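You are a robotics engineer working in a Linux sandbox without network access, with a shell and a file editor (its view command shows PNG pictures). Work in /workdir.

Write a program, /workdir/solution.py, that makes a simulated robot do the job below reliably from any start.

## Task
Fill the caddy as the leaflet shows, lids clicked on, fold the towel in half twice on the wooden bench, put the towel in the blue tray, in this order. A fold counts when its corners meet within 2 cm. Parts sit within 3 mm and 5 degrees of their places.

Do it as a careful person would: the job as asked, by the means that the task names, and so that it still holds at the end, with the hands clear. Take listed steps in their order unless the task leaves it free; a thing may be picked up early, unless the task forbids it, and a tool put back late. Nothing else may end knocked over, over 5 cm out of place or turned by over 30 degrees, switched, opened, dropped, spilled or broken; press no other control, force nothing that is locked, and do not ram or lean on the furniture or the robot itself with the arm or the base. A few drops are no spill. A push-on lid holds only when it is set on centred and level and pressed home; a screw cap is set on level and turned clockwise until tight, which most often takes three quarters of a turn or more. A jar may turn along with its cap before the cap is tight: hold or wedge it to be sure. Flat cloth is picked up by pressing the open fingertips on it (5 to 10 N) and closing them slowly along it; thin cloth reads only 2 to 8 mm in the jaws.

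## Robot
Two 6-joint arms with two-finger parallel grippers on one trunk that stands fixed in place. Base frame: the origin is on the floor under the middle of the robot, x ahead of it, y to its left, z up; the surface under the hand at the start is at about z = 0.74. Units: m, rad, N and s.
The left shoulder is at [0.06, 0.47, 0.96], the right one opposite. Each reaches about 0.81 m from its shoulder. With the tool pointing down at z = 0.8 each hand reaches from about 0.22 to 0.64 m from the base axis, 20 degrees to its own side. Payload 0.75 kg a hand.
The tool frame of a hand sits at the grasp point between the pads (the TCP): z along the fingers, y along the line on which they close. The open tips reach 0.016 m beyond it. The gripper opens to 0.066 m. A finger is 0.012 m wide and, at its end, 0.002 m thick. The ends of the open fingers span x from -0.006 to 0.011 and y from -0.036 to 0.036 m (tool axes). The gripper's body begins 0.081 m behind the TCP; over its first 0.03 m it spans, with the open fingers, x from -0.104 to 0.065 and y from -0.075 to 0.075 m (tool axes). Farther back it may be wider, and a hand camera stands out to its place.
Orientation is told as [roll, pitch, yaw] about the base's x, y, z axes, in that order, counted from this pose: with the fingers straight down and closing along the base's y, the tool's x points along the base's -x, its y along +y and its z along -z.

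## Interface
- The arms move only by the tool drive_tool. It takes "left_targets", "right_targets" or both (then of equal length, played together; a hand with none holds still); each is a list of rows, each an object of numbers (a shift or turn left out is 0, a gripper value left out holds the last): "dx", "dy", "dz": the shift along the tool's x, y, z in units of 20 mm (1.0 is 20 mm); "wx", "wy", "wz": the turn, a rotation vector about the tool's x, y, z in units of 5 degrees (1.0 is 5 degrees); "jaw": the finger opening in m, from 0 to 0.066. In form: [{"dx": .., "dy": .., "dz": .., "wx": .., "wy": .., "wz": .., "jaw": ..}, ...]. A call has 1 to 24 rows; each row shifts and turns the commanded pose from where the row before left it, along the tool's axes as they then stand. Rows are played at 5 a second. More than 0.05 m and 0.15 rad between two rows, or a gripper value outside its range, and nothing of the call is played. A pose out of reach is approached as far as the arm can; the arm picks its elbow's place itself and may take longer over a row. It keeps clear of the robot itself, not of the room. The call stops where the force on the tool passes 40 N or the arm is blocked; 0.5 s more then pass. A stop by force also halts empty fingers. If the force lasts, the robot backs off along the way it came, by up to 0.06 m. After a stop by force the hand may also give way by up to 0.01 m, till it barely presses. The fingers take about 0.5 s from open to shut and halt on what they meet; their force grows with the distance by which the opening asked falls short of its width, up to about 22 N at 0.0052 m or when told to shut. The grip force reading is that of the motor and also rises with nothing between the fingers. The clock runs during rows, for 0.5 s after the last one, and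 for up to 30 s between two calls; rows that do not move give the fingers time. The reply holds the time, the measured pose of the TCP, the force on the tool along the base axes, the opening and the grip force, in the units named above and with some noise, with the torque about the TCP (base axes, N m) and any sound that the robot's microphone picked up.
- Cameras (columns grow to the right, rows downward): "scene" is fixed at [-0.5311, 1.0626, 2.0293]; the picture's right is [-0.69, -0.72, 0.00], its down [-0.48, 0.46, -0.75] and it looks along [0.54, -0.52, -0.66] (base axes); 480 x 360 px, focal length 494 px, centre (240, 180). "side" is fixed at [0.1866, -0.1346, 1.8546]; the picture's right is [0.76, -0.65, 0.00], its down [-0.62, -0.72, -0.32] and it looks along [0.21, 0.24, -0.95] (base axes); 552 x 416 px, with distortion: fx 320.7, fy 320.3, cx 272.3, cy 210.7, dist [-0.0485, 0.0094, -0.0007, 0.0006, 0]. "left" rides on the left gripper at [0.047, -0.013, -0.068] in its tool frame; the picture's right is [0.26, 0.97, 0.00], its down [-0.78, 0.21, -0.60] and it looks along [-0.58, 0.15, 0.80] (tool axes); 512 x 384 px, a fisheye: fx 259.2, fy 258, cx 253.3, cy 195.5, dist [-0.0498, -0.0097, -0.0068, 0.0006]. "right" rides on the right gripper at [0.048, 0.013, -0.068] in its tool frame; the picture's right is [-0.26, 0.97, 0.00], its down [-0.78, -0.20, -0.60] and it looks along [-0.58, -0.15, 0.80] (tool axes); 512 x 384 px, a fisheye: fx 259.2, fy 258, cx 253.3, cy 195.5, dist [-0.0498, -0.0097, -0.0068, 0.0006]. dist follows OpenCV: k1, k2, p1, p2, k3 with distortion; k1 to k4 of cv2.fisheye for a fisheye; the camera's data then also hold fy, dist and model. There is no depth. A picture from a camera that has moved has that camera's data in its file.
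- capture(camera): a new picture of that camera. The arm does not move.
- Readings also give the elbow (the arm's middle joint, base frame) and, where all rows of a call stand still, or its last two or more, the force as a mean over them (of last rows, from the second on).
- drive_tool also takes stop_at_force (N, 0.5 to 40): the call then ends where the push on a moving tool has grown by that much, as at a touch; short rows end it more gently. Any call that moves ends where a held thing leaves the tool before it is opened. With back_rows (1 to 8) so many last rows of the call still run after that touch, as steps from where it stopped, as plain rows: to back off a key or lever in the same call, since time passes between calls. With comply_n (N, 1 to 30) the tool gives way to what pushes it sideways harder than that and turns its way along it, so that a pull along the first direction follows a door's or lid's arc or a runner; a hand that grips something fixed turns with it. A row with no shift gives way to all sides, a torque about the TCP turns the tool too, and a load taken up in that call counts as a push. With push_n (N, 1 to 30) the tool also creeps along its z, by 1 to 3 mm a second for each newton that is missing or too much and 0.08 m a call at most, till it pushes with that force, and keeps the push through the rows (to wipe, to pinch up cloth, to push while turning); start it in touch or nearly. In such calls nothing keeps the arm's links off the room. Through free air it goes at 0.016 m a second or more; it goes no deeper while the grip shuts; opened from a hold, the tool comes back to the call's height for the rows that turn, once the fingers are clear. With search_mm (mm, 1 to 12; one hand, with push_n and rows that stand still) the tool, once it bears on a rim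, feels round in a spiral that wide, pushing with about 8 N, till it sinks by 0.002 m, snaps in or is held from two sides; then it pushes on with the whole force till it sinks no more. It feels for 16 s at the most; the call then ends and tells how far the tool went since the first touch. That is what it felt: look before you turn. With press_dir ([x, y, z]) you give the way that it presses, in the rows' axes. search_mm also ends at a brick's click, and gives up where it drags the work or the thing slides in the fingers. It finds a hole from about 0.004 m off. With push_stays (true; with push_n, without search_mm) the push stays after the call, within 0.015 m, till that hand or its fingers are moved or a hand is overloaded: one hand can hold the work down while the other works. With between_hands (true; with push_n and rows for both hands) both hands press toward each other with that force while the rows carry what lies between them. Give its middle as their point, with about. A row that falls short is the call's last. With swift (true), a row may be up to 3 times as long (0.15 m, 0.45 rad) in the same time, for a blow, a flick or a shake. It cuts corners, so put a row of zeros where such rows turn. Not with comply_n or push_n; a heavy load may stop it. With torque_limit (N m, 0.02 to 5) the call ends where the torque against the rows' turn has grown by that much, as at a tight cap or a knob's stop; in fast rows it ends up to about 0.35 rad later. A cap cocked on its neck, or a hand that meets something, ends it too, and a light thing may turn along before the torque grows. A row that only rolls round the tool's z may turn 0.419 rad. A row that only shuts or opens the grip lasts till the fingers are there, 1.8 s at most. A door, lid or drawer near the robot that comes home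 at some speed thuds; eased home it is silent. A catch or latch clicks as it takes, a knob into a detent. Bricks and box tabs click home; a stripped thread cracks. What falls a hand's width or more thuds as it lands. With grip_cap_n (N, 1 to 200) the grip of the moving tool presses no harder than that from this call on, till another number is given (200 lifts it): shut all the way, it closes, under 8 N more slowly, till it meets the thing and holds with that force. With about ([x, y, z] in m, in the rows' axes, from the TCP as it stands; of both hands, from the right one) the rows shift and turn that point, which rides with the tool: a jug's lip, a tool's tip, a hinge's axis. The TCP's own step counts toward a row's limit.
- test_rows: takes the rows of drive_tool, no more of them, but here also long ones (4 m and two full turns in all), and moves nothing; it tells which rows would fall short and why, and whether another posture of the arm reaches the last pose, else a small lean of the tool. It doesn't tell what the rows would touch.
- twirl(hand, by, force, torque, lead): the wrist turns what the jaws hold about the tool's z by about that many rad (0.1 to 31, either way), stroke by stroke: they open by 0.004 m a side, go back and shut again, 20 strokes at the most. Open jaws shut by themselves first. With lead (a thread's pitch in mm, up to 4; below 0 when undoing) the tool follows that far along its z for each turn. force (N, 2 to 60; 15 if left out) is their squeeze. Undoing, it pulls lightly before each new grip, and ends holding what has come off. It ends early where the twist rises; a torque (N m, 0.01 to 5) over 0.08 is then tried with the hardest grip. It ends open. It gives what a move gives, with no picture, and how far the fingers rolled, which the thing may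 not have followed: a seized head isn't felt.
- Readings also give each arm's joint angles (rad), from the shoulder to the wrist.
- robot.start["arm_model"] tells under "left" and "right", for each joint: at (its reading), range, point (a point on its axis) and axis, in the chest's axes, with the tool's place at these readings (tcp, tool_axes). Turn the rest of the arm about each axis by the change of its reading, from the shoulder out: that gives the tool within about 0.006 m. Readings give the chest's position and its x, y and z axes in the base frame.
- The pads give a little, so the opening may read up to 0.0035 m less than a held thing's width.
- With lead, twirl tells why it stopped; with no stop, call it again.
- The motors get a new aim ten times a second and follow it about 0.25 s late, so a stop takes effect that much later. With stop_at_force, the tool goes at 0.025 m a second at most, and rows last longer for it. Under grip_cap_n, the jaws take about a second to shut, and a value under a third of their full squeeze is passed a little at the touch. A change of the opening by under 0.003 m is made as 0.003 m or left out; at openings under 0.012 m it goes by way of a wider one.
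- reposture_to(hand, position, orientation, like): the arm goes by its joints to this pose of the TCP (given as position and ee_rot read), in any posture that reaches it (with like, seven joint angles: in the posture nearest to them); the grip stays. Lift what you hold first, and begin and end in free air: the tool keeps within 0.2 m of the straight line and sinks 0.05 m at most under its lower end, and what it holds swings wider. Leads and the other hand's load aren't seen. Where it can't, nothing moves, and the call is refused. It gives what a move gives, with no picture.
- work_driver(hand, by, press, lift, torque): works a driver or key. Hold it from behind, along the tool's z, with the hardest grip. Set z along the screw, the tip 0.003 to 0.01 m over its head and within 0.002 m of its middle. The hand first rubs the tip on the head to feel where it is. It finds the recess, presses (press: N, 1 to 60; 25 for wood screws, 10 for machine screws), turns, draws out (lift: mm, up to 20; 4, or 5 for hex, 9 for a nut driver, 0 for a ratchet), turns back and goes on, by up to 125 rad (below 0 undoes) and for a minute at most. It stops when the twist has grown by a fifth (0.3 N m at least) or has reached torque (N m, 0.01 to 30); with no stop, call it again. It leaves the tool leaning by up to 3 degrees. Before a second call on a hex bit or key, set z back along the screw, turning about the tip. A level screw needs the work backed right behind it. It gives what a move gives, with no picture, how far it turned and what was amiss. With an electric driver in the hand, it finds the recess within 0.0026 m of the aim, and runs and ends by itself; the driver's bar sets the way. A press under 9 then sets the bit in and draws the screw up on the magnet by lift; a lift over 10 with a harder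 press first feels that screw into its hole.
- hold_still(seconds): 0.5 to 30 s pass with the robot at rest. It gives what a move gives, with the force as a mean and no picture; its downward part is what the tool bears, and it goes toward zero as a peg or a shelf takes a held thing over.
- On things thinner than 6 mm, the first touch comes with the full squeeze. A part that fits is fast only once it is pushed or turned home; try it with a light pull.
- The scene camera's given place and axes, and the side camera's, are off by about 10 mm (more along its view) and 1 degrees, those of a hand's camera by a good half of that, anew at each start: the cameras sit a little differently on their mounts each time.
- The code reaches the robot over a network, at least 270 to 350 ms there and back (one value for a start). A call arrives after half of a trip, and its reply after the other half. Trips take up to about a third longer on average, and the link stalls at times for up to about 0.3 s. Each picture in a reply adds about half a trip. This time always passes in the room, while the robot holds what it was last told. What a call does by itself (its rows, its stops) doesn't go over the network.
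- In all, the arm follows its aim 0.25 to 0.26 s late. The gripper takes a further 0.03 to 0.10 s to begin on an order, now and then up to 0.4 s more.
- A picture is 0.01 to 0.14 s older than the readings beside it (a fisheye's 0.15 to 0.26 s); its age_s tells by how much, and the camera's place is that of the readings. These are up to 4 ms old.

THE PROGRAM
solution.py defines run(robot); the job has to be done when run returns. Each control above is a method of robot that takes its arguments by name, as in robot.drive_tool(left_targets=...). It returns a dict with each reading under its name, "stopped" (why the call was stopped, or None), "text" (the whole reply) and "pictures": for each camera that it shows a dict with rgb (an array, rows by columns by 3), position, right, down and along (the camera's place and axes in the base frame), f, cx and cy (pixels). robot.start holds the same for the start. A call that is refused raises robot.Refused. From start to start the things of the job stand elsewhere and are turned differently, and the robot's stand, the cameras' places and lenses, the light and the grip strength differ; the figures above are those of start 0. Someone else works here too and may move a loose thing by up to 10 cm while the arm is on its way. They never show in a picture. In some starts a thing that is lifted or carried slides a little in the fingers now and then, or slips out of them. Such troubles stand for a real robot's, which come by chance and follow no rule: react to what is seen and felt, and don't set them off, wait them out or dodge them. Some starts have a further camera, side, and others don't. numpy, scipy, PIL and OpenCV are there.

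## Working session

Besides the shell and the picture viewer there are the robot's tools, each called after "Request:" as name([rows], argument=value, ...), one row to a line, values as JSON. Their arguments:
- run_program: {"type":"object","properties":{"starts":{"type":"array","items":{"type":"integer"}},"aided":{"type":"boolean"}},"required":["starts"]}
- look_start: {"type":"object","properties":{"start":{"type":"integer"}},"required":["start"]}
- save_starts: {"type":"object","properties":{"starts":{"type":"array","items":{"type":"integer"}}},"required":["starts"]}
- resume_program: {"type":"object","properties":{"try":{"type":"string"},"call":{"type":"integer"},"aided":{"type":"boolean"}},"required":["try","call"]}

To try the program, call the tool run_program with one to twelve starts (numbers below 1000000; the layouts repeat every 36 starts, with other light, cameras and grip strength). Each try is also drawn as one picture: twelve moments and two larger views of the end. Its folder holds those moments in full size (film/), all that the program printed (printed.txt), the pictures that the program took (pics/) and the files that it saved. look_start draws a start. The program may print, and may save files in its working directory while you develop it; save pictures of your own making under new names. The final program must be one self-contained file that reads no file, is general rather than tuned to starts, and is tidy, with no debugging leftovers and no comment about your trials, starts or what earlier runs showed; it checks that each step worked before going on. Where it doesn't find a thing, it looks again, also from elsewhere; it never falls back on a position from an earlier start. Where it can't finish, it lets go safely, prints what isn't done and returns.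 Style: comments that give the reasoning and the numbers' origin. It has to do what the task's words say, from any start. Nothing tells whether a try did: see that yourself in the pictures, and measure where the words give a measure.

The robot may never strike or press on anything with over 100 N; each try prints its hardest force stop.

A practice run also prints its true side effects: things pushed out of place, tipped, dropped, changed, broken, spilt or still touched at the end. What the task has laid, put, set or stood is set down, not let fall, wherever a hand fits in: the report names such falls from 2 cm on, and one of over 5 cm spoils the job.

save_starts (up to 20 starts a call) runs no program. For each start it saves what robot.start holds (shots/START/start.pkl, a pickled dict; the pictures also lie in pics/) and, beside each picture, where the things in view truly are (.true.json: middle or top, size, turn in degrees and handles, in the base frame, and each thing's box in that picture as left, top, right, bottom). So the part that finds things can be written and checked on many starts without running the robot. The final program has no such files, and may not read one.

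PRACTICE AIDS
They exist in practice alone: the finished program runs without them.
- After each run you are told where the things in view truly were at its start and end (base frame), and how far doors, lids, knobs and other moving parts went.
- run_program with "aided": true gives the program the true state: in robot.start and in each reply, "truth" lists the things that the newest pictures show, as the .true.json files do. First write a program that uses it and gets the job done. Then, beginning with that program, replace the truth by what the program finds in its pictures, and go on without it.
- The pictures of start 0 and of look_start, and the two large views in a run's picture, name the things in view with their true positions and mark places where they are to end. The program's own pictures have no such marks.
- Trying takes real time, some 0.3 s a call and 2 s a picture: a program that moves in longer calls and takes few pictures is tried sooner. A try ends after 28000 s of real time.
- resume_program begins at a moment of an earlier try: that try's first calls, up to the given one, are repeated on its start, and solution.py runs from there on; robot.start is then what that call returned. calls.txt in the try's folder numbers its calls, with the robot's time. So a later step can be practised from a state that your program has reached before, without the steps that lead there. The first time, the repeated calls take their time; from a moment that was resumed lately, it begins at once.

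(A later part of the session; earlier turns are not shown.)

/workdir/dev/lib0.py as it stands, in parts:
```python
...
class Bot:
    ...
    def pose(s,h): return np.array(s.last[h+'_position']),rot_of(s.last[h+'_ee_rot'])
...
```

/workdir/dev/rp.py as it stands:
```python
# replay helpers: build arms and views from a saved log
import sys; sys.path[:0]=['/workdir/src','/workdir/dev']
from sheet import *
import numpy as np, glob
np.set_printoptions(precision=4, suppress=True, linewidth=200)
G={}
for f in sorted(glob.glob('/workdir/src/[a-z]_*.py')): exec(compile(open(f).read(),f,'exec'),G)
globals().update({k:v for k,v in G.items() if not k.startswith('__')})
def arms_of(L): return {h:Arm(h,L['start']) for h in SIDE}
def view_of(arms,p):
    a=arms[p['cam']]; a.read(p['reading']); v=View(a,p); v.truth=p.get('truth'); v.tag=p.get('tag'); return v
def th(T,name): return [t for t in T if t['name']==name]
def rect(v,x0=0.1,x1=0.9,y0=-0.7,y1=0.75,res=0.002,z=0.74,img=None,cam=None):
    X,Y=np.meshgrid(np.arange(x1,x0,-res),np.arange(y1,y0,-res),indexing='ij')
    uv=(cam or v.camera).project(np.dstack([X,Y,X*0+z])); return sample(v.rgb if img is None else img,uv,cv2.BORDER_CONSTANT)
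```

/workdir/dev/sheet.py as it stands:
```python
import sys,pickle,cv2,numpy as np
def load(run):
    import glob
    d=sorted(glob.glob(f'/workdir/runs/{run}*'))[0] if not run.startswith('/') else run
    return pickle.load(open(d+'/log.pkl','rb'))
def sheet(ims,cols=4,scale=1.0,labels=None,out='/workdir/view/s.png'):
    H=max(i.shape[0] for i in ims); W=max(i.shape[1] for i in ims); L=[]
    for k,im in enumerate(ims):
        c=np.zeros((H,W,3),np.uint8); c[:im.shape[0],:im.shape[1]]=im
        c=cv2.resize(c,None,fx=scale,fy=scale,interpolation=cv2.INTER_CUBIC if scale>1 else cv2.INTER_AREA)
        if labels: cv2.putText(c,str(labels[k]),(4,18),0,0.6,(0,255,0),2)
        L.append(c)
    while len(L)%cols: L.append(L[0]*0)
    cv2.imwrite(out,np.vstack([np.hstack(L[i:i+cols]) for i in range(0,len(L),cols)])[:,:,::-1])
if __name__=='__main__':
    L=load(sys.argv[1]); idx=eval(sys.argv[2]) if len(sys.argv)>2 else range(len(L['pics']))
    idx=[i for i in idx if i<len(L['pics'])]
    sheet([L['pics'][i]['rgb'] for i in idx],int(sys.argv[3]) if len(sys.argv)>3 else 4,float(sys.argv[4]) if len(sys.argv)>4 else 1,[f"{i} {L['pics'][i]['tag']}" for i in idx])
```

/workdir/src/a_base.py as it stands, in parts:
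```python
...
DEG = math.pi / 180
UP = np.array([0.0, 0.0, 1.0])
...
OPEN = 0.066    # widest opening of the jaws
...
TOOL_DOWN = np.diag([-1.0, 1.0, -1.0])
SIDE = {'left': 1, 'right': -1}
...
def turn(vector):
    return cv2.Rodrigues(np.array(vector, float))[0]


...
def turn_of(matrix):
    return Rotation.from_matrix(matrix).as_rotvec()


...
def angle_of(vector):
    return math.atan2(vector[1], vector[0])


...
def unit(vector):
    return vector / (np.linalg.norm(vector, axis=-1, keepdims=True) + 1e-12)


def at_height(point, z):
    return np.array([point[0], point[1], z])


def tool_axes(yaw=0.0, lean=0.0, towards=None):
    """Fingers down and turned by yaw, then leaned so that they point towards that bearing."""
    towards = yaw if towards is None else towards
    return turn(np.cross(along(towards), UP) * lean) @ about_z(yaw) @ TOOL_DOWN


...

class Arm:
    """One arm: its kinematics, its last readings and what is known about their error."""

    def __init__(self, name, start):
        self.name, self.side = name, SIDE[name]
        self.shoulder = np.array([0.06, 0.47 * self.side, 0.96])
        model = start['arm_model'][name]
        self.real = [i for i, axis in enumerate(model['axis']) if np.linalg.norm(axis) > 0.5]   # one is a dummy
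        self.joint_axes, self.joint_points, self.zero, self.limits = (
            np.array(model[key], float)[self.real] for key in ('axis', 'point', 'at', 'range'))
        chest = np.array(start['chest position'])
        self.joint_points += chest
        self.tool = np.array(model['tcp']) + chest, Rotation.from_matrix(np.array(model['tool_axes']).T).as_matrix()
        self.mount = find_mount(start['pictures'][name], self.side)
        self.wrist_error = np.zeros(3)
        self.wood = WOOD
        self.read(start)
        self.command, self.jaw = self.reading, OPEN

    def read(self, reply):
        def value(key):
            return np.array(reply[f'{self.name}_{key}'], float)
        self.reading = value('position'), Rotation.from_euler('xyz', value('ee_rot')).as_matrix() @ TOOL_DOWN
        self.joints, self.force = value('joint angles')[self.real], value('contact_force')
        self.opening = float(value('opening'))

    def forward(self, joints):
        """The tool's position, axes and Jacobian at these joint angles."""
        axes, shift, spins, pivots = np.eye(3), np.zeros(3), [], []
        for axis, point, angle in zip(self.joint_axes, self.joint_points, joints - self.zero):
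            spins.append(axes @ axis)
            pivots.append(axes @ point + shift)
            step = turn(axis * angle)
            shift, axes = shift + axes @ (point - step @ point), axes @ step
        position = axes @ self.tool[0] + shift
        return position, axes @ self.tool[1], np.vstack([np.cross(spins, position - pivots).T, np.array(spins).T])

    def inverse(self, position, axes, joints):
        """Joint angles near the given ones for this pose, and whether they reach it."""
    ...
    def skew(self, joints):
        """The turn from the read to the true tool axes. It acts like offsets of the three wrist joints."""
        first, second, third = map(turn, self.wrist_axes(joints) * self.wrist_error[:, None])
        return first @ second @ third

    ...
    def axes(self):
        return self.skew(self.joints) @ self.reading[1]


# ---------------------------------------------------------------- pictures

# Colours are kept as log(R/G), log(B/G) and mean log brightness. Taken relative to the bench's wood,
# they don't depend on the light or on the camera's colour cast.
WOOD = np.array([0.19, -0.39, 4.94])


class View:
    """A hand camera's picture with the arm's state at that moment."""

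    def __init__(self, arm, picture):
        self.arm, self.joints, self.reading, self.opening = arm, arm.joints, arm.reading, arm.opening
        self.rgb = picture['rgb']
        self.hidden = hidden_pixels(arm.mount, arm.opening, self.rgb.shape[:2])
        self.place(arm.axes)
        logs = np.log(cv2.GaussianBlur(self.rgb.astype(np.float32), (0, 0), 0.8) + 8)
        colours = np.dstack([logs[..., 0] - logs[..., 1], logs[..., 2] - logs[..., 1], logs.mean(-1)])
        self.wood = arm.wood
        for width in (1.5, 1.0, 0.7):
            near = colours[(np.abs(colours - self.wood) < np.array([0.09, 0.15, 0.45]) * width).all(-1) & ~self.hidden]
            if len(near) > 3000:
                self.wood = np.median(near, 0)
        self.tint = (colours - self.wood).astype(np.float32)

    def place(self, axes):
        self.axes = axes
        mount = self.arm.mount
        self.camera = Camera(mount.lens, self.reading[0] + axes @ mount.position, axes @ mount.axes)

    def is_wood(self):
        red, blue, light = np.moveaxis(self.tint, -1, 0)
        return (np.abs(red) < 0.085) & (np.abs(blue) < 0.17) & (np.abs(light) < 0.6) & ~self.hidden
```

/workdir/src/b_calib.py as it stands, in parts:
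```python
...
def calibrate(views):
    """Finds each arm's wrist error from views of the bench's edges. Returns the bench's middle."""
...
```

```bash
cd /workdir; python3 - <<'E'
s=open('src/a_base.py').read()
s=s.replace('''class Arm:
    """One arm: its kinematics, its last readings and what is known about their error."""
''','''# Friction holds a joint until its command is this far ahead (measured by stepping to and fro).
PLAY = np.array([0.27, 0.40, 0.45, 0.10, 0.05, 0.30]) * DEG


def camera_place(picture):
    axes = np.array([picture['right'], picture['down'], picture['along']]).T
    return np.array(picture['position']), Rotation.from_matrix(axes).as_matrix()


class Arm:
    """One arm: its kinematics, its last readings and what is known about their error."""
''')
s=s.replace('''        self.command, self.jaw = self.reading, OPEN
''','''        position, axes = camera_place(start['pictures'][name])
        self.from_camera = axes.T @ (self.reading[0] - position), axes.T @ self.reading[1]
        self.jaw, self.droop = OPEN, np.zeros(6)
        self.halt()
        self.command = self.reading[0], TOOL_DOWN    # the hands start out told to point straight down
''')
s=s.replace('''    def forward(self''','''    def read_camera(self, picture):
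        """A picture tells the newest pose; the arm creeps on for a moment after a move."""
        position, axes = camera_place(picture)
        self.reading = position + axes @ self.from_camera[0], axes @ self.from_camera[1]

    def forward(self''')
s=s.replace('''        return self.skew(self.joints) @ self.reading[1]
''','''        return self.skew(self.joints) @ self.reading[1]

    def solve(self, position, axes, joints):
        """The joint readings at which the tool truly has this pose, and whether the arm gets there."""
        for _ in range(2):
            joints, reached = self.inverse(position, self.skew(joints).T @ axes, joints)
        return joints, reached

    def row(self, position, axes, jaw):
        """The drive_tool row to this true pose. Its command leads each joint by its friction and its droop."""
        joints, _ = self.solve(position, axes, self.aim)
        self.lead = np.clip(self.lead + 20 * (joints - self.aim), -PLAY, PLAY)
        extra = self.forward(joints)[2] @ (self.lead + self.droop)
        command = position + extra[:3], turn(extra[3:]) @ self.skew(joints).T @ axes
        shift = self.command[1].T @ (command[0] - self.command[0]) / 0.02
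        twist = turn_of(self.command[1].T @ command[1]) / (5 * DEG)
        self.command, self.aim, self.goal, self.jaw = command, joints, (position, axes), jaw
        return dict(zip(('dx', 'dy', 'dz', 'wx', 'wy', 'wz', 'jaw'), map(float, (*shift, *twist, jaw))))

    def learn_droop(self):
        """In free air, whatever the joints miss their aim by is droop."""
        joints, _ = self.inverse(*self.reading, self.joints)
        self.droop = np.clip(self.droop + self.aim - joints, -3 * DEG, 3 * DEG)
        self.aim = joints

    def halt(self):
        """After a stop the robot takes the measured pose as its command."""
        self.command, self.goal, self.lead = self.reading, (self.position, self.axes), np.zeros(6)
        self.aim, _ = self.inverse(*self.reading, self.joints)

    def path(self, *poses, step=0.035, jaw=None, rest=1):
        """Rows (position, axes, jaw) straight on through these poses; axes of None stay as they are."""
        position, axes = self.goal
        rows = []
        for target, facing in poses:
            twist = np.zeros(3) if facing is None else turn_of(facing @ axes.T)
            count = max(1, math.ceil(np.linalg.norm(target - position) / step), math.ceil(np.linalg.norm(twist) / 0.11))
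            rows += [(position + (target - position) * t, turn(twist * t) @ axes, self.jaw if jaw is None else jaw)
                     for t in np.arange(1, count + 1) / count]
            position, axes, _ = rows[-1]
        return rows + rows[-1:] * rest
''')
s+='''

# ---------------------------------------------------------------- the robot

class Rig:
    """The robot's controls, in true poses."""

    def __init__(self, robot):
        self.robot = robot
        self.left, self.right = self.arms = [Arm(name, robot.start) for name in SIDE]
        self.text = ''

    def call(self, control, **arguments):
        reply = getattr(self.robot, control)(**arguments)
        for arm in self.arms:
            arm.read(reply)
        self.text += reply['text']
        return reply

    def play(self, paths, free=True, **options):
        """Plays the arms' paths together. False if the robot stopped short."""
        self.text = ''
        length = max(map(len, paths.values()))
        for first in range(0, length, 24):
            rows = {f'{arm.name}_targets': [arm.row(*path[min(i, len(path) - 1)])
                                            for i in range(first, min(first + 24, length))]
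                    for arm, path in paths.items()}
            if self.call('drive_tool', **rows, **options)['stopped']:
                for arm in paths:
                    arm.halt()
                return False
        if free:
            for arm in paths:
                arm.learn_droop()
        return True

    def move(self, arm, *poses, step=0.035, jaw=None, rest=1, **options):
        return self.play({arm: arm.path(*poses, step=step, jaw=jaw, rest=rest)}, **options)

    def look(self, arm):
        picture = self.robot.capture(camera=arm.name)['pictures'][arm.name]
        arm.read_camera(picture)
        return View(arm, picture)
'''
open('src/a_base.py','w').write(s)
E
cat > dev/x.py <<'E'
# experiment harness: final modules plus logging
import sys,os,glob,pickle; sys.path[:0]=['/workdir/dev']
import numpy as np
np.set_printoptions(precision=4, suppress=True, linewidth=200)
for f in sorted(glob.glob('/workdir/src/[a-z]_*.py')): exec(compile(open(f).read(),f,'exec'),globals())
def startno(): return int(os.getcwd().split('start')[-1].split('_')[0])
class Spy:
    def __init__(s,robot):
        s.r=robot; s.start=robot.start; s.Refused=robot.Refused; s.log=[]; s.pics=[]; s.last=robot.start; s.tag=''; s.truth=robot.start.get('truth')
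        sys.stdout=open('out.txt','w',buffering=1)
    def __getattr__(s,name):
        def f(**kw):
            r=getattr(s.r,name)(**kw); s.log.append(dict(name=name,kw=kw,reply={k:v for k,v in r.items() if k!='pictures'})); s.truth=r.get('truth')
            if 'left_position' in r: s.last=r
            if name=='capture':
                p=dict(r['pictures'][kw['camera']]); p.update(cam=kw['camera'],tag=s.tag,truth=r.get('truth'),reading={k:v for k,v in s.last.items() if k not in('pictures','truth','text')},call=len(s.log)); s.pics.append(p)
            if r.get('stopped'): print(f'[{len(s.log)}] STOPPED',r['stopped'])
            for l in r['text'].split('\n'):
                if 'heard' in l or 'short' in l: print(f'[{len(s.log)}]',l[:200])
            return r
        return f
    def save(s): pickle.dump(dict(start=s.start,log=s.log,pics=s.pics),open('log.pkl','wb'))
    def thing(s,name): return [t for t in s.truth or [] if t['name']==name]
def show(rig,arm,tag=''):
    print(f"[{len(rig.robot.log)}] t={rig.robot.last['t']} {tag} {arm.name[0]} p={arm.position} e={((arm.position-arm.goal[0])*1000).round(1)} eR={np.degrees(turn_of(arm.axes@arm.goal[1].T)).round(1)} F={arm.force} jaw={arm.opening}")
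def towel(rig,tag,cam='scene'):
    sp=rig.robot; sp.tag=tag; sp.capture(camera=cam); t=sp.thing('towel')
    if not t: print(tag,'towel not seen'); return
    t=t[0]; C=np.array(t['own_corners']); d=lambda i,j:int(1000*np.linalg.norm(C[i]-C[j]))
    print(f'[{len(sp.log)}]',tag,'corners',(C*1000).round().astype(int).tolist(),'top',t['top_z'],'open',t['lies_open'],'d01',d(0,1),'d23',d(2,3),'d03',d(0,3),'d12',d(1,2),{k:v for k,v in t.items() if k not in('name','centre','corners','own_corners','top_z','lies_open','box')} or ''); return C
def calib(rig):
    V=[]
    for p,yaw,tilt in [((0.30,0.22,1.06),-10,-10),((0.32,0.38,1.02),-40,0),((0.47,0.28,1.03),-100,0)]:
        rig.play({a:a.path((np.array(p)*[1,a.side,1],tool_axes(yaw*DEG*a.side,tilt*DEG)),rest=2) for a in rig.arms})
        for a in rig.arms: show(rig,a,'cal'); rig.robot.tag='cal'; V.append(rig.look(a))
    rig.bench=calibrate(V); print('bench',rig.bench,[np.degrees(a.wrist_error).round(1) for a in rig.arms])
    for a in rig.arms: a.goal=a.position,a.axes
    return V
E
cat > solution.py <<'E'
exec(open('/workdir/dev/x.py').read())
def pinch(rig,P,width=0.04,push=7):
    rig.play({a:a.path((at_height(p,0.80),R),jaw=width) for a,(p,R) in P.items()})
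    rig.play({a:a.path((at_height(p,0.762),R),step=0.01) for a,(p,R) in P.items()})
    for a in P: show(rig,a,'above')
    rig.play({a:[(*a.goal,width)]*8 for a in P},free=False,push_n=push)
    for a in P: show(rig,a,'pressed')
    rig.play({a:[(*a.goal,w) for w in list(np.linspace(width,0,12))+[0,0]] for a in P},free=False,push_n=push)
    for a in P: show(rig,a,'shut')
    rig.play({a:a.path((at_height(p,0.80),R),step=0.01) for a,(p,R) in P.items()},free=False)
    for a in P:
        show(rig,a,'lifted'); a.command=a.command[0]+a.position-a.goal[0],a.command[1]
def run(robot):
    sp=Spy(robot); rig=Rig(sp); n=startno()
    try:
        calib(rig); C=towel(rig,'start'); L,R=rig.arms
        mr,ml=(C[0]+C[1])/2,(C[2]+C[3])/2; u=unit(ml-mr); yaw=angle_of(u); f=np.cross(u,UP)
        inset={0:0.09,36:0.04,72:0.09}[n]; width={0:0.04,36:0.04,72:0.025}[n]
        P={L:(ml-u*inset,tool_axes(yaw-np.pi)),R:(mr+u*inset,tool_axes(yaw))}
        rig.play({a:a.path((at_height(p,0.9),A)) for a,(p,A) in P.items()})
        pinch(rig,P,width); towel(rig,'pinched')
        rig.play({a:a.path((at_height(p,0.94),A),step=0.015,rest=3) for a,(p,A) in P.items()}); towel(rig,'hanging'); sp.capture(camera='left')
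        rig.play({a:a.path((at_height(p+f*0.05,0.93),A),(at_height(p+f*0.0,0.88),A),(at_height(p-f*0.07,0.81),A),(at_height(p-f*0.14,0.775),turn(-u*30*DEG)@A),step=0.012) for a,(p,A) in P.items()}); towel(rig,'laid')
        rig.play({a:[(*a.goal,0.03)]*3 for a in P}); towel(rig,'open')
        rig.play({a:a.path((a.goal[0]-f*0.03+UP*0.03,None),(at_height(P[a][0],1.0),P[a][1]),jaw=0.03) for a in P}); C=towel(rig,'fold 1'); rig.look(L); rig.look(R)
        # second fold
        c=C.mean(0); e=unit(C[3]+C[2]-C[0]-C[1]); c=c-np.cross(e,UP)*0.078
        rig.move(R,(np.array([0.35,-0.3,1.0]),tool_axes(90*DEG)))
        P={L:(c,tool_axes(angle_of(e)-np.pi/2))}
        rig.play({a:a.path((at_height(p,0.9),A)) for a,(p,A) in P.items()})
        pinch(rig,P,{0:0.04,36:0.055,72:0.04}[n],{0:7,36:10,72:14}[n]); towel(rig,'pinched'); rig.look(R)
        rig.move(L,(at_height(c,0.88),None),step=0.015,rest=3); towel(rig,'half up'); rig.look(R)
        rig.move(L,(at_height(c,1.01),None),step=0.015,rest=3); towel(rig,'hanging'); rig.look(R)
        A=P[L][1]
        rig.move(L,(at_height(c-e*0.08,1.0),A),(at_height(c-e*0.03,0.95),A),(at_height(c+e*0.09,0.83),A),(at_height(c+e*0.18,0.78),turn(np.cross(-e,UP)*30*DEG)@A),step=0.012); towel(rig,'laid'); rig.look(R)
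        rig.play({L:[(*L.goal,0.03)]*3}); rig.move(L,(L.goal[0]+e*0.02+UP*0.05,None),(at_height(c+e*0.2,1.0),tool_axes(-90*DEG))); towel(rig,'fold 2'); rig.look(L); rig.look(R)
    finally: sp.save()
E
```

```text
(no output)
```

Request:
run_program(starts=[0,36,72], aided=true)

```text
start 0: the program crashed; ended at 57 s after 33 calls; force stops 1, the hardest at 50 N; side effects: none; picture: runs/011_start0/film.png
truly, at the start (base frame, m): topping caddy middle [0.378, 0.372, 0.755], turned -93.0 degrees; syrup bottle middle [0.579, 0.334, 0.799], turned -173.0 degrees; oil bottle middle [0.547, 0.628, 0.799], turned -78.0 degrees; sugar shaker middle [0.42, 0.554, 0.772], turned -99.0 degrees; cocoa shaker middle [0.645, 0.557, 0.772], turned 7.0 degrees; bottle lid middle [0.398, 0.484, 0.757], turned -155.0 degrees; bottle lid middle [0.356, 0.554, 0.757], turned 43.0 degrees; shaker lid middle [0.754, 0.345, 0.747], turned -170.0 degrees; shaker lid middle [0.609, 0.406, 0.747], turned -11.0 degrees; towel middle [0.452, 0.054, 0.741], its own corners [[0.286, -0.179, 0.741], [0.604, -0.183, 0.741], [0.611, 0.279, 0.741], [0.294, 0.282, 0.743]], 100% lying open; wooden bench top [0.56, 0.05, 0.74], turned -90.0 degrees; blue tray top [0.415, -0.315, 0.745], turned -90.0 degrees; blue tray middle [0.415, -0.315, 0.755], turned -90.0 degrees
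truly, at the end (base frame, m): topping caddy middle [0.378, 0.372, 0.755], turned -93.0 degrees; syrup bottle middle [0.579, 0.334, 0.799], turned -173.0 degrees; oil bottle middle [0.547, 0.628, 0.799], turned -78.0 degrees; sugar shaker middle [0.42, 0.554, 0.772], turned -99.0 degrees; cocoa shaker middle [0.645, 0.557, 0.772], turned 7.0 degrees; bottle lid middle [0.398, 0.484, 0.757], turned -155.0 degrees; bottle lid middle [0.356, 0.554, 0.757], turned 43.0 degrees; shaker lid middle [0.754, 0.345, 0.747], turned -170.0 degrees; shaker lid middle [0.609, 0.406, 0.747], turned -11.0 degrees; towel middle [0.368, 0.055, 0.743], its own corners [[0.432, -0.183, 0.742], [0.443, -0.174, 0.741], [0.448, 0.275, 0.742], [0.448, 0.268, 0.741]], 52% lying open; wooden bench top [0.56, 0.05, 0.74], turned -90.0 degrees; blue tray top [0.415, -0.315, 0.745], turned -90.0 degrees; blue tray middle [0.415, -0.315, 0.755], turned -90.0 degrees
Traceback (most recent call last):
  File "solution.py", line 31, in run
    pinch(rig,P,{0:0.04,36:0.055,72:0.04}[n],{0:7,36:10,72:14}[n]); towel(rig,'pinched'); rig.look(R)
    ~~~~~^^^^^^^^^^^^^^^^^^^^^^^^^^^^^^^^^^^^^^^^^^^^^^^^^^^^^^^^^
  File "solution.py", line 4, in pinch
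    rig.play({a:a.path((at_height(p,0.762),R),step=0.01) for a,(p,R) in P.items()})
    ~~~~~~~~^^^^^^^^^^^^^^^^^^^^^^^^^^^^^^^^^^^^^^^^^^^^^^^^^^^^^^^^^^^^^^^^^^^^^^^
  File "/workdir/src/a_base.py", line 368, in play
    if self.call('drive_tool', **rows, **options)['stopped']:
       ~~~~~~~~~^^^^^^^^^^^^^^^^^^^^^^^^^^^^^^^^^
  File "/workdir/src/a_base.py", line 354, in call
    reply = getattr(self.robot, control)(**arguments)
  File "<string>", line 13, in f
Refused: row 1 steps farther than a row can; nothing moved

start 36: the program ran to its end; ended at 99 s after 53 calls; force stops 0; side effects: none; picture: runs/011_start36/film.png
truly, at the start (base frame, m): topping caddy middle [0.378, 0.372, 0.755], turned -93.0 degrees; syrup bottle middle [0.579, 0.334, 0.799], turned -173.0 degrees; oil bottle middle [0.546, 0.628, 0.799], turned -78.0 degrees; sugar shaker middle [0.42, 0.554, 0.772], turned -99.0 degrees; cocoa shaker middle [0.645, 0.557, 0.772], turned 7.0 degrees; bottle lid middle [0.398, 0.484, 0.757], turned -155.0 degrees; bottle lid middle [0.355, 0.554, 0.757], turned 43.0 degrees; shaker lid middle [0.754, 0.345, 0.747], turned -170.0 degrees; shaker lid middle [0.609, 0.406, 0.747], turned -11.0 degrees; towel middle [0.452, 0.054, 0.741], its own corners [[0.286, -0.179, 0.741], [0.604, -0.183, 0.741], [0.611, 0.279, 0.741], [0.294, 0.282, 0.743]], 100% lying open; wooden bench top [0.56, 0.05, 0.74], turned -90.0 degrees; blue tray top [0.415, -0.315, 0.745], turned -90.0 degrees; blue tray middle [0.415, -0.315, 0.755], turned -90.0 degrees
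truly, at the end (base frame, m): topping caddy middle [0.378, 0.372, 0.755], turned -93.0 degrees; syrup bottle middle [0.579, 0.334, 0.799], turned -173.0 degrees; oil bottle middle [0.546, 0.628, 0.799], turned -78.0 degrees; sugar shaker middle [0.42, 0.554, 0.772], turned -99.0 degrees; cocoa shaker middle [0.645, 0.557, 0.772], turned 7.0 degrees; bottle lid middle [0.398, 0.484, 0.757], turned -155.0 degrees; bottle lid middle [0.355, 0.554, 0.757], turned 43.0 degrees; shaker lid middle [0.754, 0.345, 0.747], turned -170.0 degrees; shaker lid middle [0.609, 0.406, 0.747], turned -11.0 degrees; towel middle [0.362, 0.134, 0.748], its own corners [[0.406, 0.007, 0.741], [0.418, 0.023, 0.743], [0.407, 0.037, 0.741], [0.405, 0.03, 0.742]], 25% lying open; wooden bench top [0.56, 0.05, 0.74], turned -90.0 degrees; blue tray top [0.415, -0.315, 0.745], turned -90.0 degrees; blue tray middle [0.415, -0.315, 0.755], turned -90.0 degrees

start 72: the program crashed; ended at 50 s after 30 calls; force stops 0; side effects: none; picture: runs/011_start72/film.png
truly, at the start (base frame, m): topping caddy middle [0.378, 0.372, 0.755], turned -93.0 degrees; syrup bottle middle [0.579, 0.334, 0.799], turned -173.0 degrees; oil bottle middle [0.546, 0.628, 0.799], turned -78.0 degrees; sugar shaker middle [0.42, 0.554, 0.772], turned -99.0 degrees; cocoa shaker middle [0.645, 0.557, 0.772], turned 7.0 degrees; bottle lid middle [0.398, 0.484, 0.757], turned -155.0 degrees; bottle lid middle [0.355, 0.554, 0.757], turned 43.0 degrees; shaker lid middle [0.754, 0.345, 0.747], turned -170.0 degrees; shaker lid middle [0.609, 0.406, 0.747], turned -11.0 degrees; towel middle [0.452, 0.054, 0.741], its own corners [[0.286, -0.179, 0.741], [0.604, -0.183, 0.741], [0.611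, 0.279, 0.741], [0.294, 0.282, 0.743]], 100% lying open; wooden bench top [0.56, 0.05, 0.74], turned -90.0 degrees; blue tray top [0.415, -0.315, 0.745], turned -90.0 degrees; blue tray middle [0.415, -0.315, 0.755], turned -90.0 degrees
truly, at the end (base frame, m): topping caddy middle [0.378, 0.372, 0.755], turned -93.0 degrees; syrup bottle middle [0.579, 0.334, 0.799], turned -173.0 degrees; oil bottle middle [0.546, 0.628, 0.799], turned -78.0 degrees; sugar shaker middle [0.42, 0.554, 0.772], turned -99.0 degrees; cocoa shaker middle [0.645, 0.557, 0.772], turned 7.0 degrees; bottle lid middle [0.398, 0.484, 0.757], turned -155.0 degrees; bottle lid middle [0.355, 0.554, 0.757], turned 43.0 degrees; shaker lid middle [0.754, 0.345, 0.747], turned -170.0 degrees; shaker lid middle [0.609, 0.406, 0.747], turned -11.0 degrees; towel middle [0.461, 0.055, 0.741], its own corners [[0.308, -0.182, 0.741], [0.605, -0.181, 0.741], [0.616, 0.279, 0.741], [0.305, 0.28, 0.743]], 100% lying open; wooden bench top [0.56, 0.05, 0.74], turned -90.0 degrees; blue tray top [0.415, -0.315, 0.745], turned -90.0 degrees; blue tray middle [0.415, -0.315, 0.755], turned -90.0 degrees; topping set leaflet middle [0.769, 0.044, 0.873], turned -84.0 degrees
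Traceback (most recent call last):
  File "solution.py", line 28, in run
    rig.move(R,(np.array([0.35,-0.3,1.0]),tool_axes(90*DEG)))
    ~~~~~~~~^^^^^^^^^^^^^^^^^^^^^^^^^^^^^^^^^^^^^^^^^^^^^^^^^
  File "/workdir/src/a_base.py", line 378, in move
    return self.play({arm: arm.path(*poses, step=step, jaw=jaw, rest=rest)}, **options)
           ~~~~~~~~~^^^^^^^^^^^^^^^^^^^^^^^^^^^^^^^^^^^^^^^^^^^^^^^^^^^^^^^^^^^^^^^^^^^
  File "/workdir/src/a_base.py", line 368, in play
    if self.call('drive_tool', **rows, **options)['stopped']:
       ~~~~~~~~~^^^^^^^^^^^^^^^^^^^^^^^^^^^^^^^^^
  File "/workdir/src/a_base.py", line 354, in call
    reply = getattr(self.robot, control)(**arguments)
  File "<string>", line 13, in f
Refused: row 1 steps farther than a row can; nothing moved
```

```bash
cd /workdir; cat runs/011_start36/out.txt | tr -s ' ' | cut -c1-190; for s in 0 72; do echo; tail -n 12 runs/011_start$s/out.txt | tr -s ' ' | cut -c1-190; done; python3 dev/sheet.py 011_start36 'range(9,26)' 5 0.65
```

```text
[1] t=3.9 cal l p=[0.2999 0.2198 1.0578] e=[-0.1 -0.2 -2.2] eR=[ 0.7 0.8 -0.2] F=[-4.5 6.2 -3.9] jaw=0.0659
[2] t=3.9 cal r p=[ 0.3046 -0.2189 1.064 ] e=[4.6 1.1 4. ] eR=[-0.8 1.1 0.5] F=[6.2 6.9 4. ] jaw=0.0659
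[4] t=7.9 cal l p=[0.3209 0.3805 1.0206] e=[0.9 0.5 0.6] eR=[ 0.1 0.1 -0.2] F=[ 5.9 -2.8 3. ] jaw=0.0659
[5] t=7.9 cal r p=[ 0.3173 -0.3814 1.0203] e=[-2.7 -1.4 0.3] eR=[ 0.3 -0.3 0.4] F=[5.6 2.4 2.9] jaw=0.0659
[7] t=12.6 cal l p=[0.4706 0.2797 1.0279] e=[ 0.6 -0.3 -2.1] eR=[0.1 0.1 0. ] F=[-9.4 4.9 -3.6] jaw=0.0659
[8] t=12.6 cal r p=[ 0.4716 -0.2759 1.0288] e=[ 1.6 4.1 -1.2] eR=[-0.2 0.3 -0.2] F=[-9.6 -5.7 -2.8] jaw=0.0659
bench [0.5606 0.0505 0.74 ] [array([ 2.4, -0.4, 2. ]), array([-0.7, 1.7, -1.2])]
[10] start corners [[286, -179, 741], [604, -183, 741], [611, 279, 741], [294, 282, 743]] top 0.743 open 1.0 d01 318 d23 317 d03 461 d12 462 
[13] t=21.4 above l p=[0.4522 0.2406 0.7628] e=[0.3 0.1 0.8] eR=[-0.2 -0.1 -0. ] F=[ 1. -2.1 2.7] jaw=0.04
[13] t=21.4 above r p=[ 0.445 -0.1414 0.7619] e=[-0.6 -0.4 -0.1] eR=[ 0.2 -0.4 0. ] F=[0.7 0.8 2.4] jaw=0.04
[14] t=24.0 pressed l p=[0.4541 0.2393 0.7573] e=[ 2.2 -1.2 -4.7] eR=[ 0.1 -0.4 0.1] F=[-6.7 4.9 8. ] jaw=0.0403
[14] t=24.0 pressed r p=[ 0.4484 -0.1385 0.7585] e=[ 2.8 2.5 -3.5] eR=[ 0.2 -0.2 0.1] F=[-8.5 -5.8 10.8] jaw=0.04
[15] t=30.4 shut l p=[0.4583 0.2365 0.757 ] e=[ 6.4 -4. -5. ] eR=[-0.3 -1.3 -0.1] F=[-4.3 2.6 9. ] jaw=0.0018
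[15] t=30.4 shut r p=[ 0.4543 -0.1377 0.7586] e=[ 8.7 3.3 -3.4] eR=[ 0.8 -1.1 -0. ] F=[-2.6 -2. 9.8] jaw=0.0022
[16] t=32.3 lifted l p=[0.4542 0.2389 0.785 ] e=[ 2.3 -1.6 -15. ] eR=[ 0.2 -0.2 0. ] F=[ 5.6 -3.2 -4.3] jaw=0.0018
[16] t=32.3 lifted r p=[ 0.4484 -0.1429 0.7803] e=[ 2.8 -1.9 -19.7] eR=[-0.5 0.5 -0.1] F=[ 2.8 1.5 -4.8] jaw=0.0022
[17] pinched corners [[314, -183, 741], [591, -181, 741], [588, 281, 741], [317, 279, 743]] top 0.784 open 0.9 d01 277 d23 271 d03 462 d12 462 
[19] hanging corners [[448, -182, 782], [453, -178, 777], [462, 283, 781], [443, 276, 775]] top 0.937 open 0.11 d01 8 d23 21 d03 458 d12 461 
[23] laid corners [[431, -184, 742], [442, -180, 741], [447, 280, 742], [445, 275, 741]] top 0.784 open 0.5 d01 11 d23 5 d03 459 d12 460 
[25] open corners [[432, -186, 742], [442, -181, 741], [445, 279, 742], [444, 274, 741]] top 0.762 open 0.52 d01 11 d23 5 d03 460 d12 460 
[27] fold 1 corners [[432, -186, 742], [443, -182, 741], [445, 279, 742], [444, 274, 741]] top 0.757 open 0.53 d01 11 d23 5 d03 460 d12 461 
[33] t=63.1 above l p=[0.3623 0.049 0.7611] e=[-0.7 1.6 -0.9] eR=[0.2 0.1 0. ] F=[-1. 0.4 2.9] jaw=0.0547
[34] t=65.6 pressed l p=[0.3657 0.0436 0.7583] e=[ 2.7 -3.8 -3.7] eR=[-0.6 -0.5 0.1] F=[-3.9 7.1 12. ] jaw=0.0551
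[35] t=71.9 shut l p=[0.3686 0.0359 0.7591] e=[ 5.6 -11.5 -2.9] eR=[-1.9 -1.4 0.1] F=[ 2.5 -3.2 12.2] jaw=0.0068
[36] t=73.8 lifted l p=[0.3632 0.0447 0.7789] e=[ 0.2 -2.7 -21.1] eR=[ 0.1 -0. 0.1] F=[ 5.9 -7.3 -4.8] jaw=0.004
[37] pinched corners [[424, -172, 742], [437, -157, 741], [445, 249, 742], [444, 243, 741]] top 0.787 open 0.46 d01 19 d23 6 d03 415 d12 406 
[40] half up corners [[420, -103, 742], [433, -88, 741], [439, 183, 742], [437, 177, 741]] top 0.88 open 0.33 d01 19 d23 6 d03 280 d12 271 
[43] hanging corners [[414, 37, 773], [422, 28, 787], [417, 69, 782], [418, 64, 785]] top 1.017 open 0.07 d01 18 d23 5 d03 29 d12 41 
[45] left hand out of reach, approached as far as the arm can: row 4 (row 4: the arm is stretched; short by 0.006 m and 0.0 rad)
[47] laid corners [[405, 7, 742], [400, 10, 744], [407, 38, 741], [405, 31, 741]] top 0.928 open 0.14 d01 6 d23 7 d03 24 d12 29 
[51] fold 2 corners [[406, 7, 741], [418, 23, 743], [407, 37, 741], [405, 30, 742]] top 0.775 open 0.25 d01 20 d23 7 d03 23 d12 17 

[15] t=30.6 shut r p=[ 0.4509 -0.0854 0.7589] e=[ 4.4 5.6 -3.1] eR=[ 0.7 -0.8 0.2] F=[-6.3 -6.1 9.6] jaw=0.0023
[16] t=32.6 lifted l p=[0.4508 0.1907 0.7852] e=[ -0.2 0.2 -14.8] eR=[0.3 0.2 0.3] F=[ 0.3 -0.1 -4.5] jaw=0.0023
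[16] t=32.6 lifted r p=[ 0.4462 -0.0906 0.7778] e=[ -0.3 0.4 -22.2] eR=[-0.6 0.7 0.1] F=[ 0.4 2.1 -5.4] jaw=0.0023
[17] pinched corners [[310, -179, 741], [587, -176, 741], [583, 282, 741], [314, 281, 743]] top 0.785 open 0.91 d01 277 d23 269 d03 460 d12 458 
[19] hanging corners [[431, -175, 780], [452, -162, 771], [486, 226, 770], [477, 239, 768]] top 0.937 open 0.13 d01 26 d23 15 d03 416 d12 389 
[23] laid corners [[434, -185, 742], [445, -176, 741], [448, 273, 742], [448, 265, 741]] top 0.788 open 0.48 d01 14 d23 8 d03 450 d12 449 
[25] open corners [[432, -183, 742], [443, -174, 741], [449, 275, 742], [448, 268, 741]] top 0.768 open 0.51 d01 14 d23 7 d03 451 d12 449 
[26] left hand out of reach, approached as far as the arm can: row 2 (row 2: the arm would meet the robot's body; short by 0.005 m and 0.0 rad)
[27] fold 1 corners [[432, -183, 742], [443, -174, 741], [448, 275, 742], [448, 268, 741]] top 0.756 open 0.52 d01 14 d23 7 d03 451 d12 449 
[30] right hand out of reach, approached as far as the arm can: row 4 (row 4: the arm would meet the robot's body; short by 0.023 m and 0.0 rad)
[31] left hand out of reach, approached as far as the arm can: row 3 (row 3: the arm would meet the robot's body; short by 0.012 m and 0.105 rad)
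[32] STOPPED stopped in row 3 (left hand): the force on the tool passed its limit at 50 N (the readings are from after the stop); the commanded pose is now the measured one

[13] t=21.0 above r p=[ 0.4454 -0.091 0.7623] e=[-1.1 0. 0.3] eR=[-0.2 -0.1 -0.3] F=[-0.1 0.3 2.5] jaw=0.0249
[14] t=23.5 pressed l p=[0.4552 0.1889 0.7571] e=[ 4.2 -1.6 -4.9] eR=[-0.2 -0.3 0.4] F=[-7.5 7.3 10.5] jaw=0.0249
[14] t=23.5 pressed r p=[ 0.4492 -0.0875 0.7587] e=[ 2.7 3.5 -3.3] eR=[ 0.6 -0.3 0.2] F=[-6.6 -6.7 10.7] jaw=0.0252
[15] t=28.1 shut l p=[0.4562 0.1867 0.7569] e=[ 5.2 -3.8 -5.1] eR=[-0.4 -0.9 0.2] F=[-2.3 1.6 10.3] jaw=0.0
[15] t=28.1 shut r p=[ 0.4525 -0.0858 0.7589] e=[ 6. 5.2 -3.1] eR=[ 1.3 -0.9 0.2] F=[-5.8 -5.2 11.2] jaw=0.0
[16] t=30.1 lifted l p=[0.4513 0.1899 0.7805] e=[ 0.3 -0.6 -19.5] eR=[0.5 0.5 0.3] F=[-1.1 0.7 -5.6] jaw=0.0
[16] t=30.1 lifted r p=[ 0.4481 -0.0908 0.7764] e=[ 1.6 0.2 -23.6] eR=[-0.3 0.6 0.2] F=[ 3. 1.9 -4.6] jaw=0.0
[17] pinched corners [[308, -182, 741], [605, -181, 741], [616, 279, 741], [305, 280, 743]] top 0.753 open 1.0 d01 297 d23 311 d03 462 d12 460 
[19] hanging corners [[308, -182, 741], [605, -181, 741], [616, 279, 741], [305, 280, 743]] top 0.753 open 1.0 d01 297 d23 311 d03 462 d12 460 
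[23] laid corners [[308, -182, 741], [605, -181, 741], [616, 279, 741], [305, 280, 743]] top 0.753 open 1.0 d01 297 d23 311 d03 462 d12 460 
[25] open corners [[308, -182, 741], [605, -181, 741], [616, 279, 741], [305, 280, 743]] top 0.753 open 1.0 d01 297 d23 311 d03 462 d12 460 
[27] fold 1 corners [[308, -182, 741], [605, -181, 741], [616, 279, 741], [305, 280, 743]] top 0.753 open 1.0 d01 297 d23 311 d03 462 d12 460 
```

View /workdir/view/s.png

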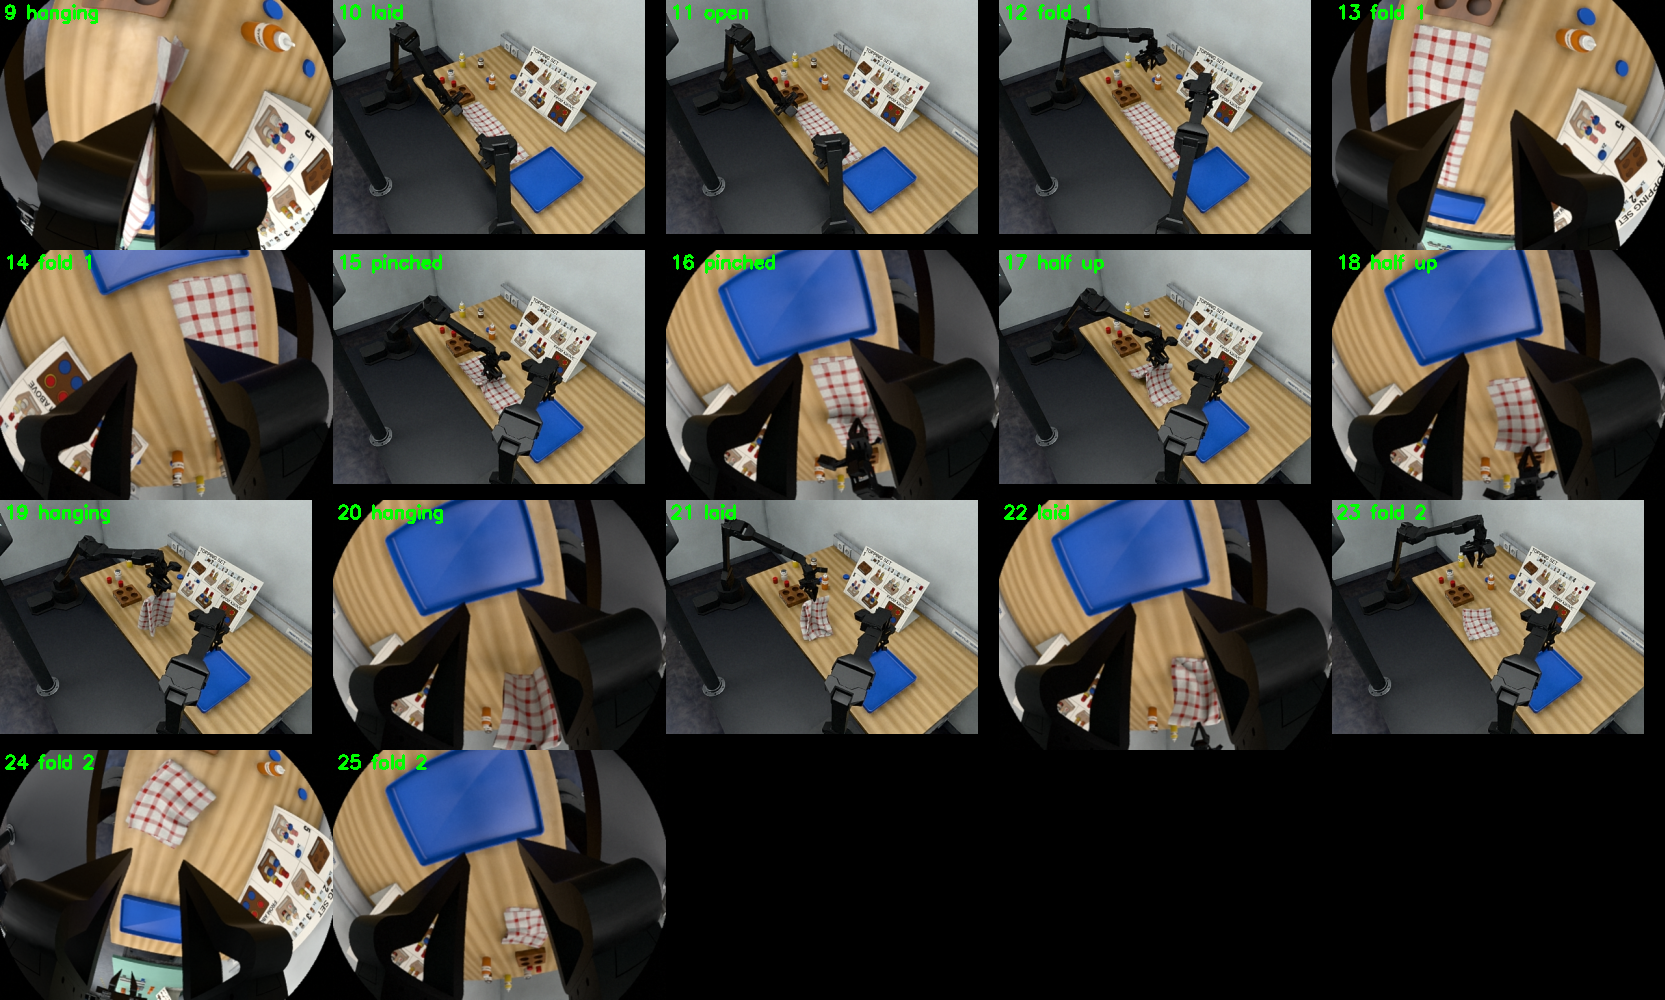

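```bash
cd /workdir; cat > dev/v1.py <<'E'
from rp import *
L=load('011_start36'); ims=[]
for i,box in((13,(90,20,330,200)),(14,(230,20,470,200)),(16,(170,140,410,320)),(18,(170,170,410,350)),(20,(200,204,440,384)),(9,(140,40,380,220))):
    ims.append(L['pics'][i]['rgb'][box[1]:box[3],box[0]:box[2]])
sheet(ims,3,2.2)
c=L['log'][44]; print(c['reply']['text'][:700]); print([ (round(r['dx'],2),round(r['dy'],2),round(r['dz'],2),round(r['wx'],2)) for r in c['kw']['left_targets']])
c=L['log'][45]; print(c['reply']['text'][:400]); print([ (round(r['dx'],2),round(r['dy'],2),round(r['dz'],2),round(r['wx'],2)) for r in c['kw']['left_targets']])
E
python3 dev/v1.py
```

```text
t: 85.7
left_position: [0.3617, 0.0069, 1.0039]
left_ee_rot: [0.028, -0.026, -0.035]
left_contact_force: [-2.6, 5.7, -1.8]
left_ft_torque: [-0.06, 0.02, -0.11]
left_opening: 0.004
left_gripper_force: 12.2
left_joint angles: [1.007, 0.929, 0.0, 0.26, -0.04, 1.96, 0.956]
left_elbow: [0.208, 0.2371, 1.0921]
left hand out of reach, approached as far as the arm can: row 4 (row 4: the arm is stretched; short by 0.006 m and 0.0 rad)
right_position: [0.3458, -0.3033, 1.0067]
right_ee_rot: [-0.026, -0.037, 1.541]
right_contact_force: [2.0, 0.9, -0.1]
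right_ft_torque: [-0.03, 0.03, -0.03]
right_opening: 0.0302
right_gripper_force: 0.1
right_joint angles: [0.518, -0.103, 0.0, 1.869, 0.017, 1.333, -1.02
[(0.33, -0.7, 0.38, -0.05), (0.0, -0.57, 0.07, 0.01), (0.0, -0.57, 0.07, 0.01), (-0.03, -0.55, 0.07, -0.0), (0.02, -0.6, 0.07, 0.04), (0.01, -0.57, 0.07, 0.0), (0.0, -0.57, 0.07, 0.0), (-0.23, 0.58, 0.43, -0.03), (0.06, 0.49, 0.24, -0.03), (-0.02, 0.35, 0.6, 0.01), (0.05, 0.42, 0.42, 0.01), (0.02, 0.41, 0.42, 0.01), (0.02, 0.41, 0.42, 0.01), (0.02, 0.4, 0.4, 0.0), (0.01, 0.4, 0.4, 0.0), (0.01, 0.4, 0.4, 0.0), (0.01, 0.4, 0.4, 0.0), (0.01, 0.4, 0.4, -0.0), (0.01, 0.4, 0.4, -0.0), (0.01, 0.4, 0.4, -0.0), (0.01, 0.4, 0.4, -0.0), (0.01, 0.4, 0.4, -0.0), (0.01, 0.4, 0.4, -0.0), (0.01, 0.4, 0.4, -0.0)]
t: 89.4
left_position: [0.3623, 0.1283, 0.9224]
left_ee_rot: [-0.496, -0.012, -0.019]
left_contact_force: [7.2, -6.6, -1.1]
left_ft_torque: [0.18, 0.12, -0.01]
left_opening: 0.004
left_gripper_force: 12.4
left_joint angles: [0.686, 0.227, 0.0, 1.833, 0.524, 0.824, 0.351]
left_elbow: [0.157, 0.3908, 1.239]
right_position: [0.3458, -0.3034, 1.0068]
right_ee_rot: [-0.026, -0.037, 1.541]
right_contact
[(0.01, 0.4, 0.4, -0.0), (0.01, 0.4, 0.4, -0.0), (0.01, 0.4, 0.4, -0.0), (0.01, 0.4, 0.4, -0.0), (-0.0, 0.48, 0.27, 0.69), (0.0, 0.51, 0.24, 0.67), (0.0, 0.53, 0.2, 0.67), (0.0, 0.54, 0.17, 0.67), (0.0, 0.55, 0.14, 0.67), (-0.0, 0.56, 0.11, 0.66), (-0.0, 0.56, 0.08, 0.66), (-0.01, 0.57, 0.04, 0.66), (-0.0, 0.57, 0.01, 0.66), (-0.0, 0.0, 0.0, -0.0)]
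```

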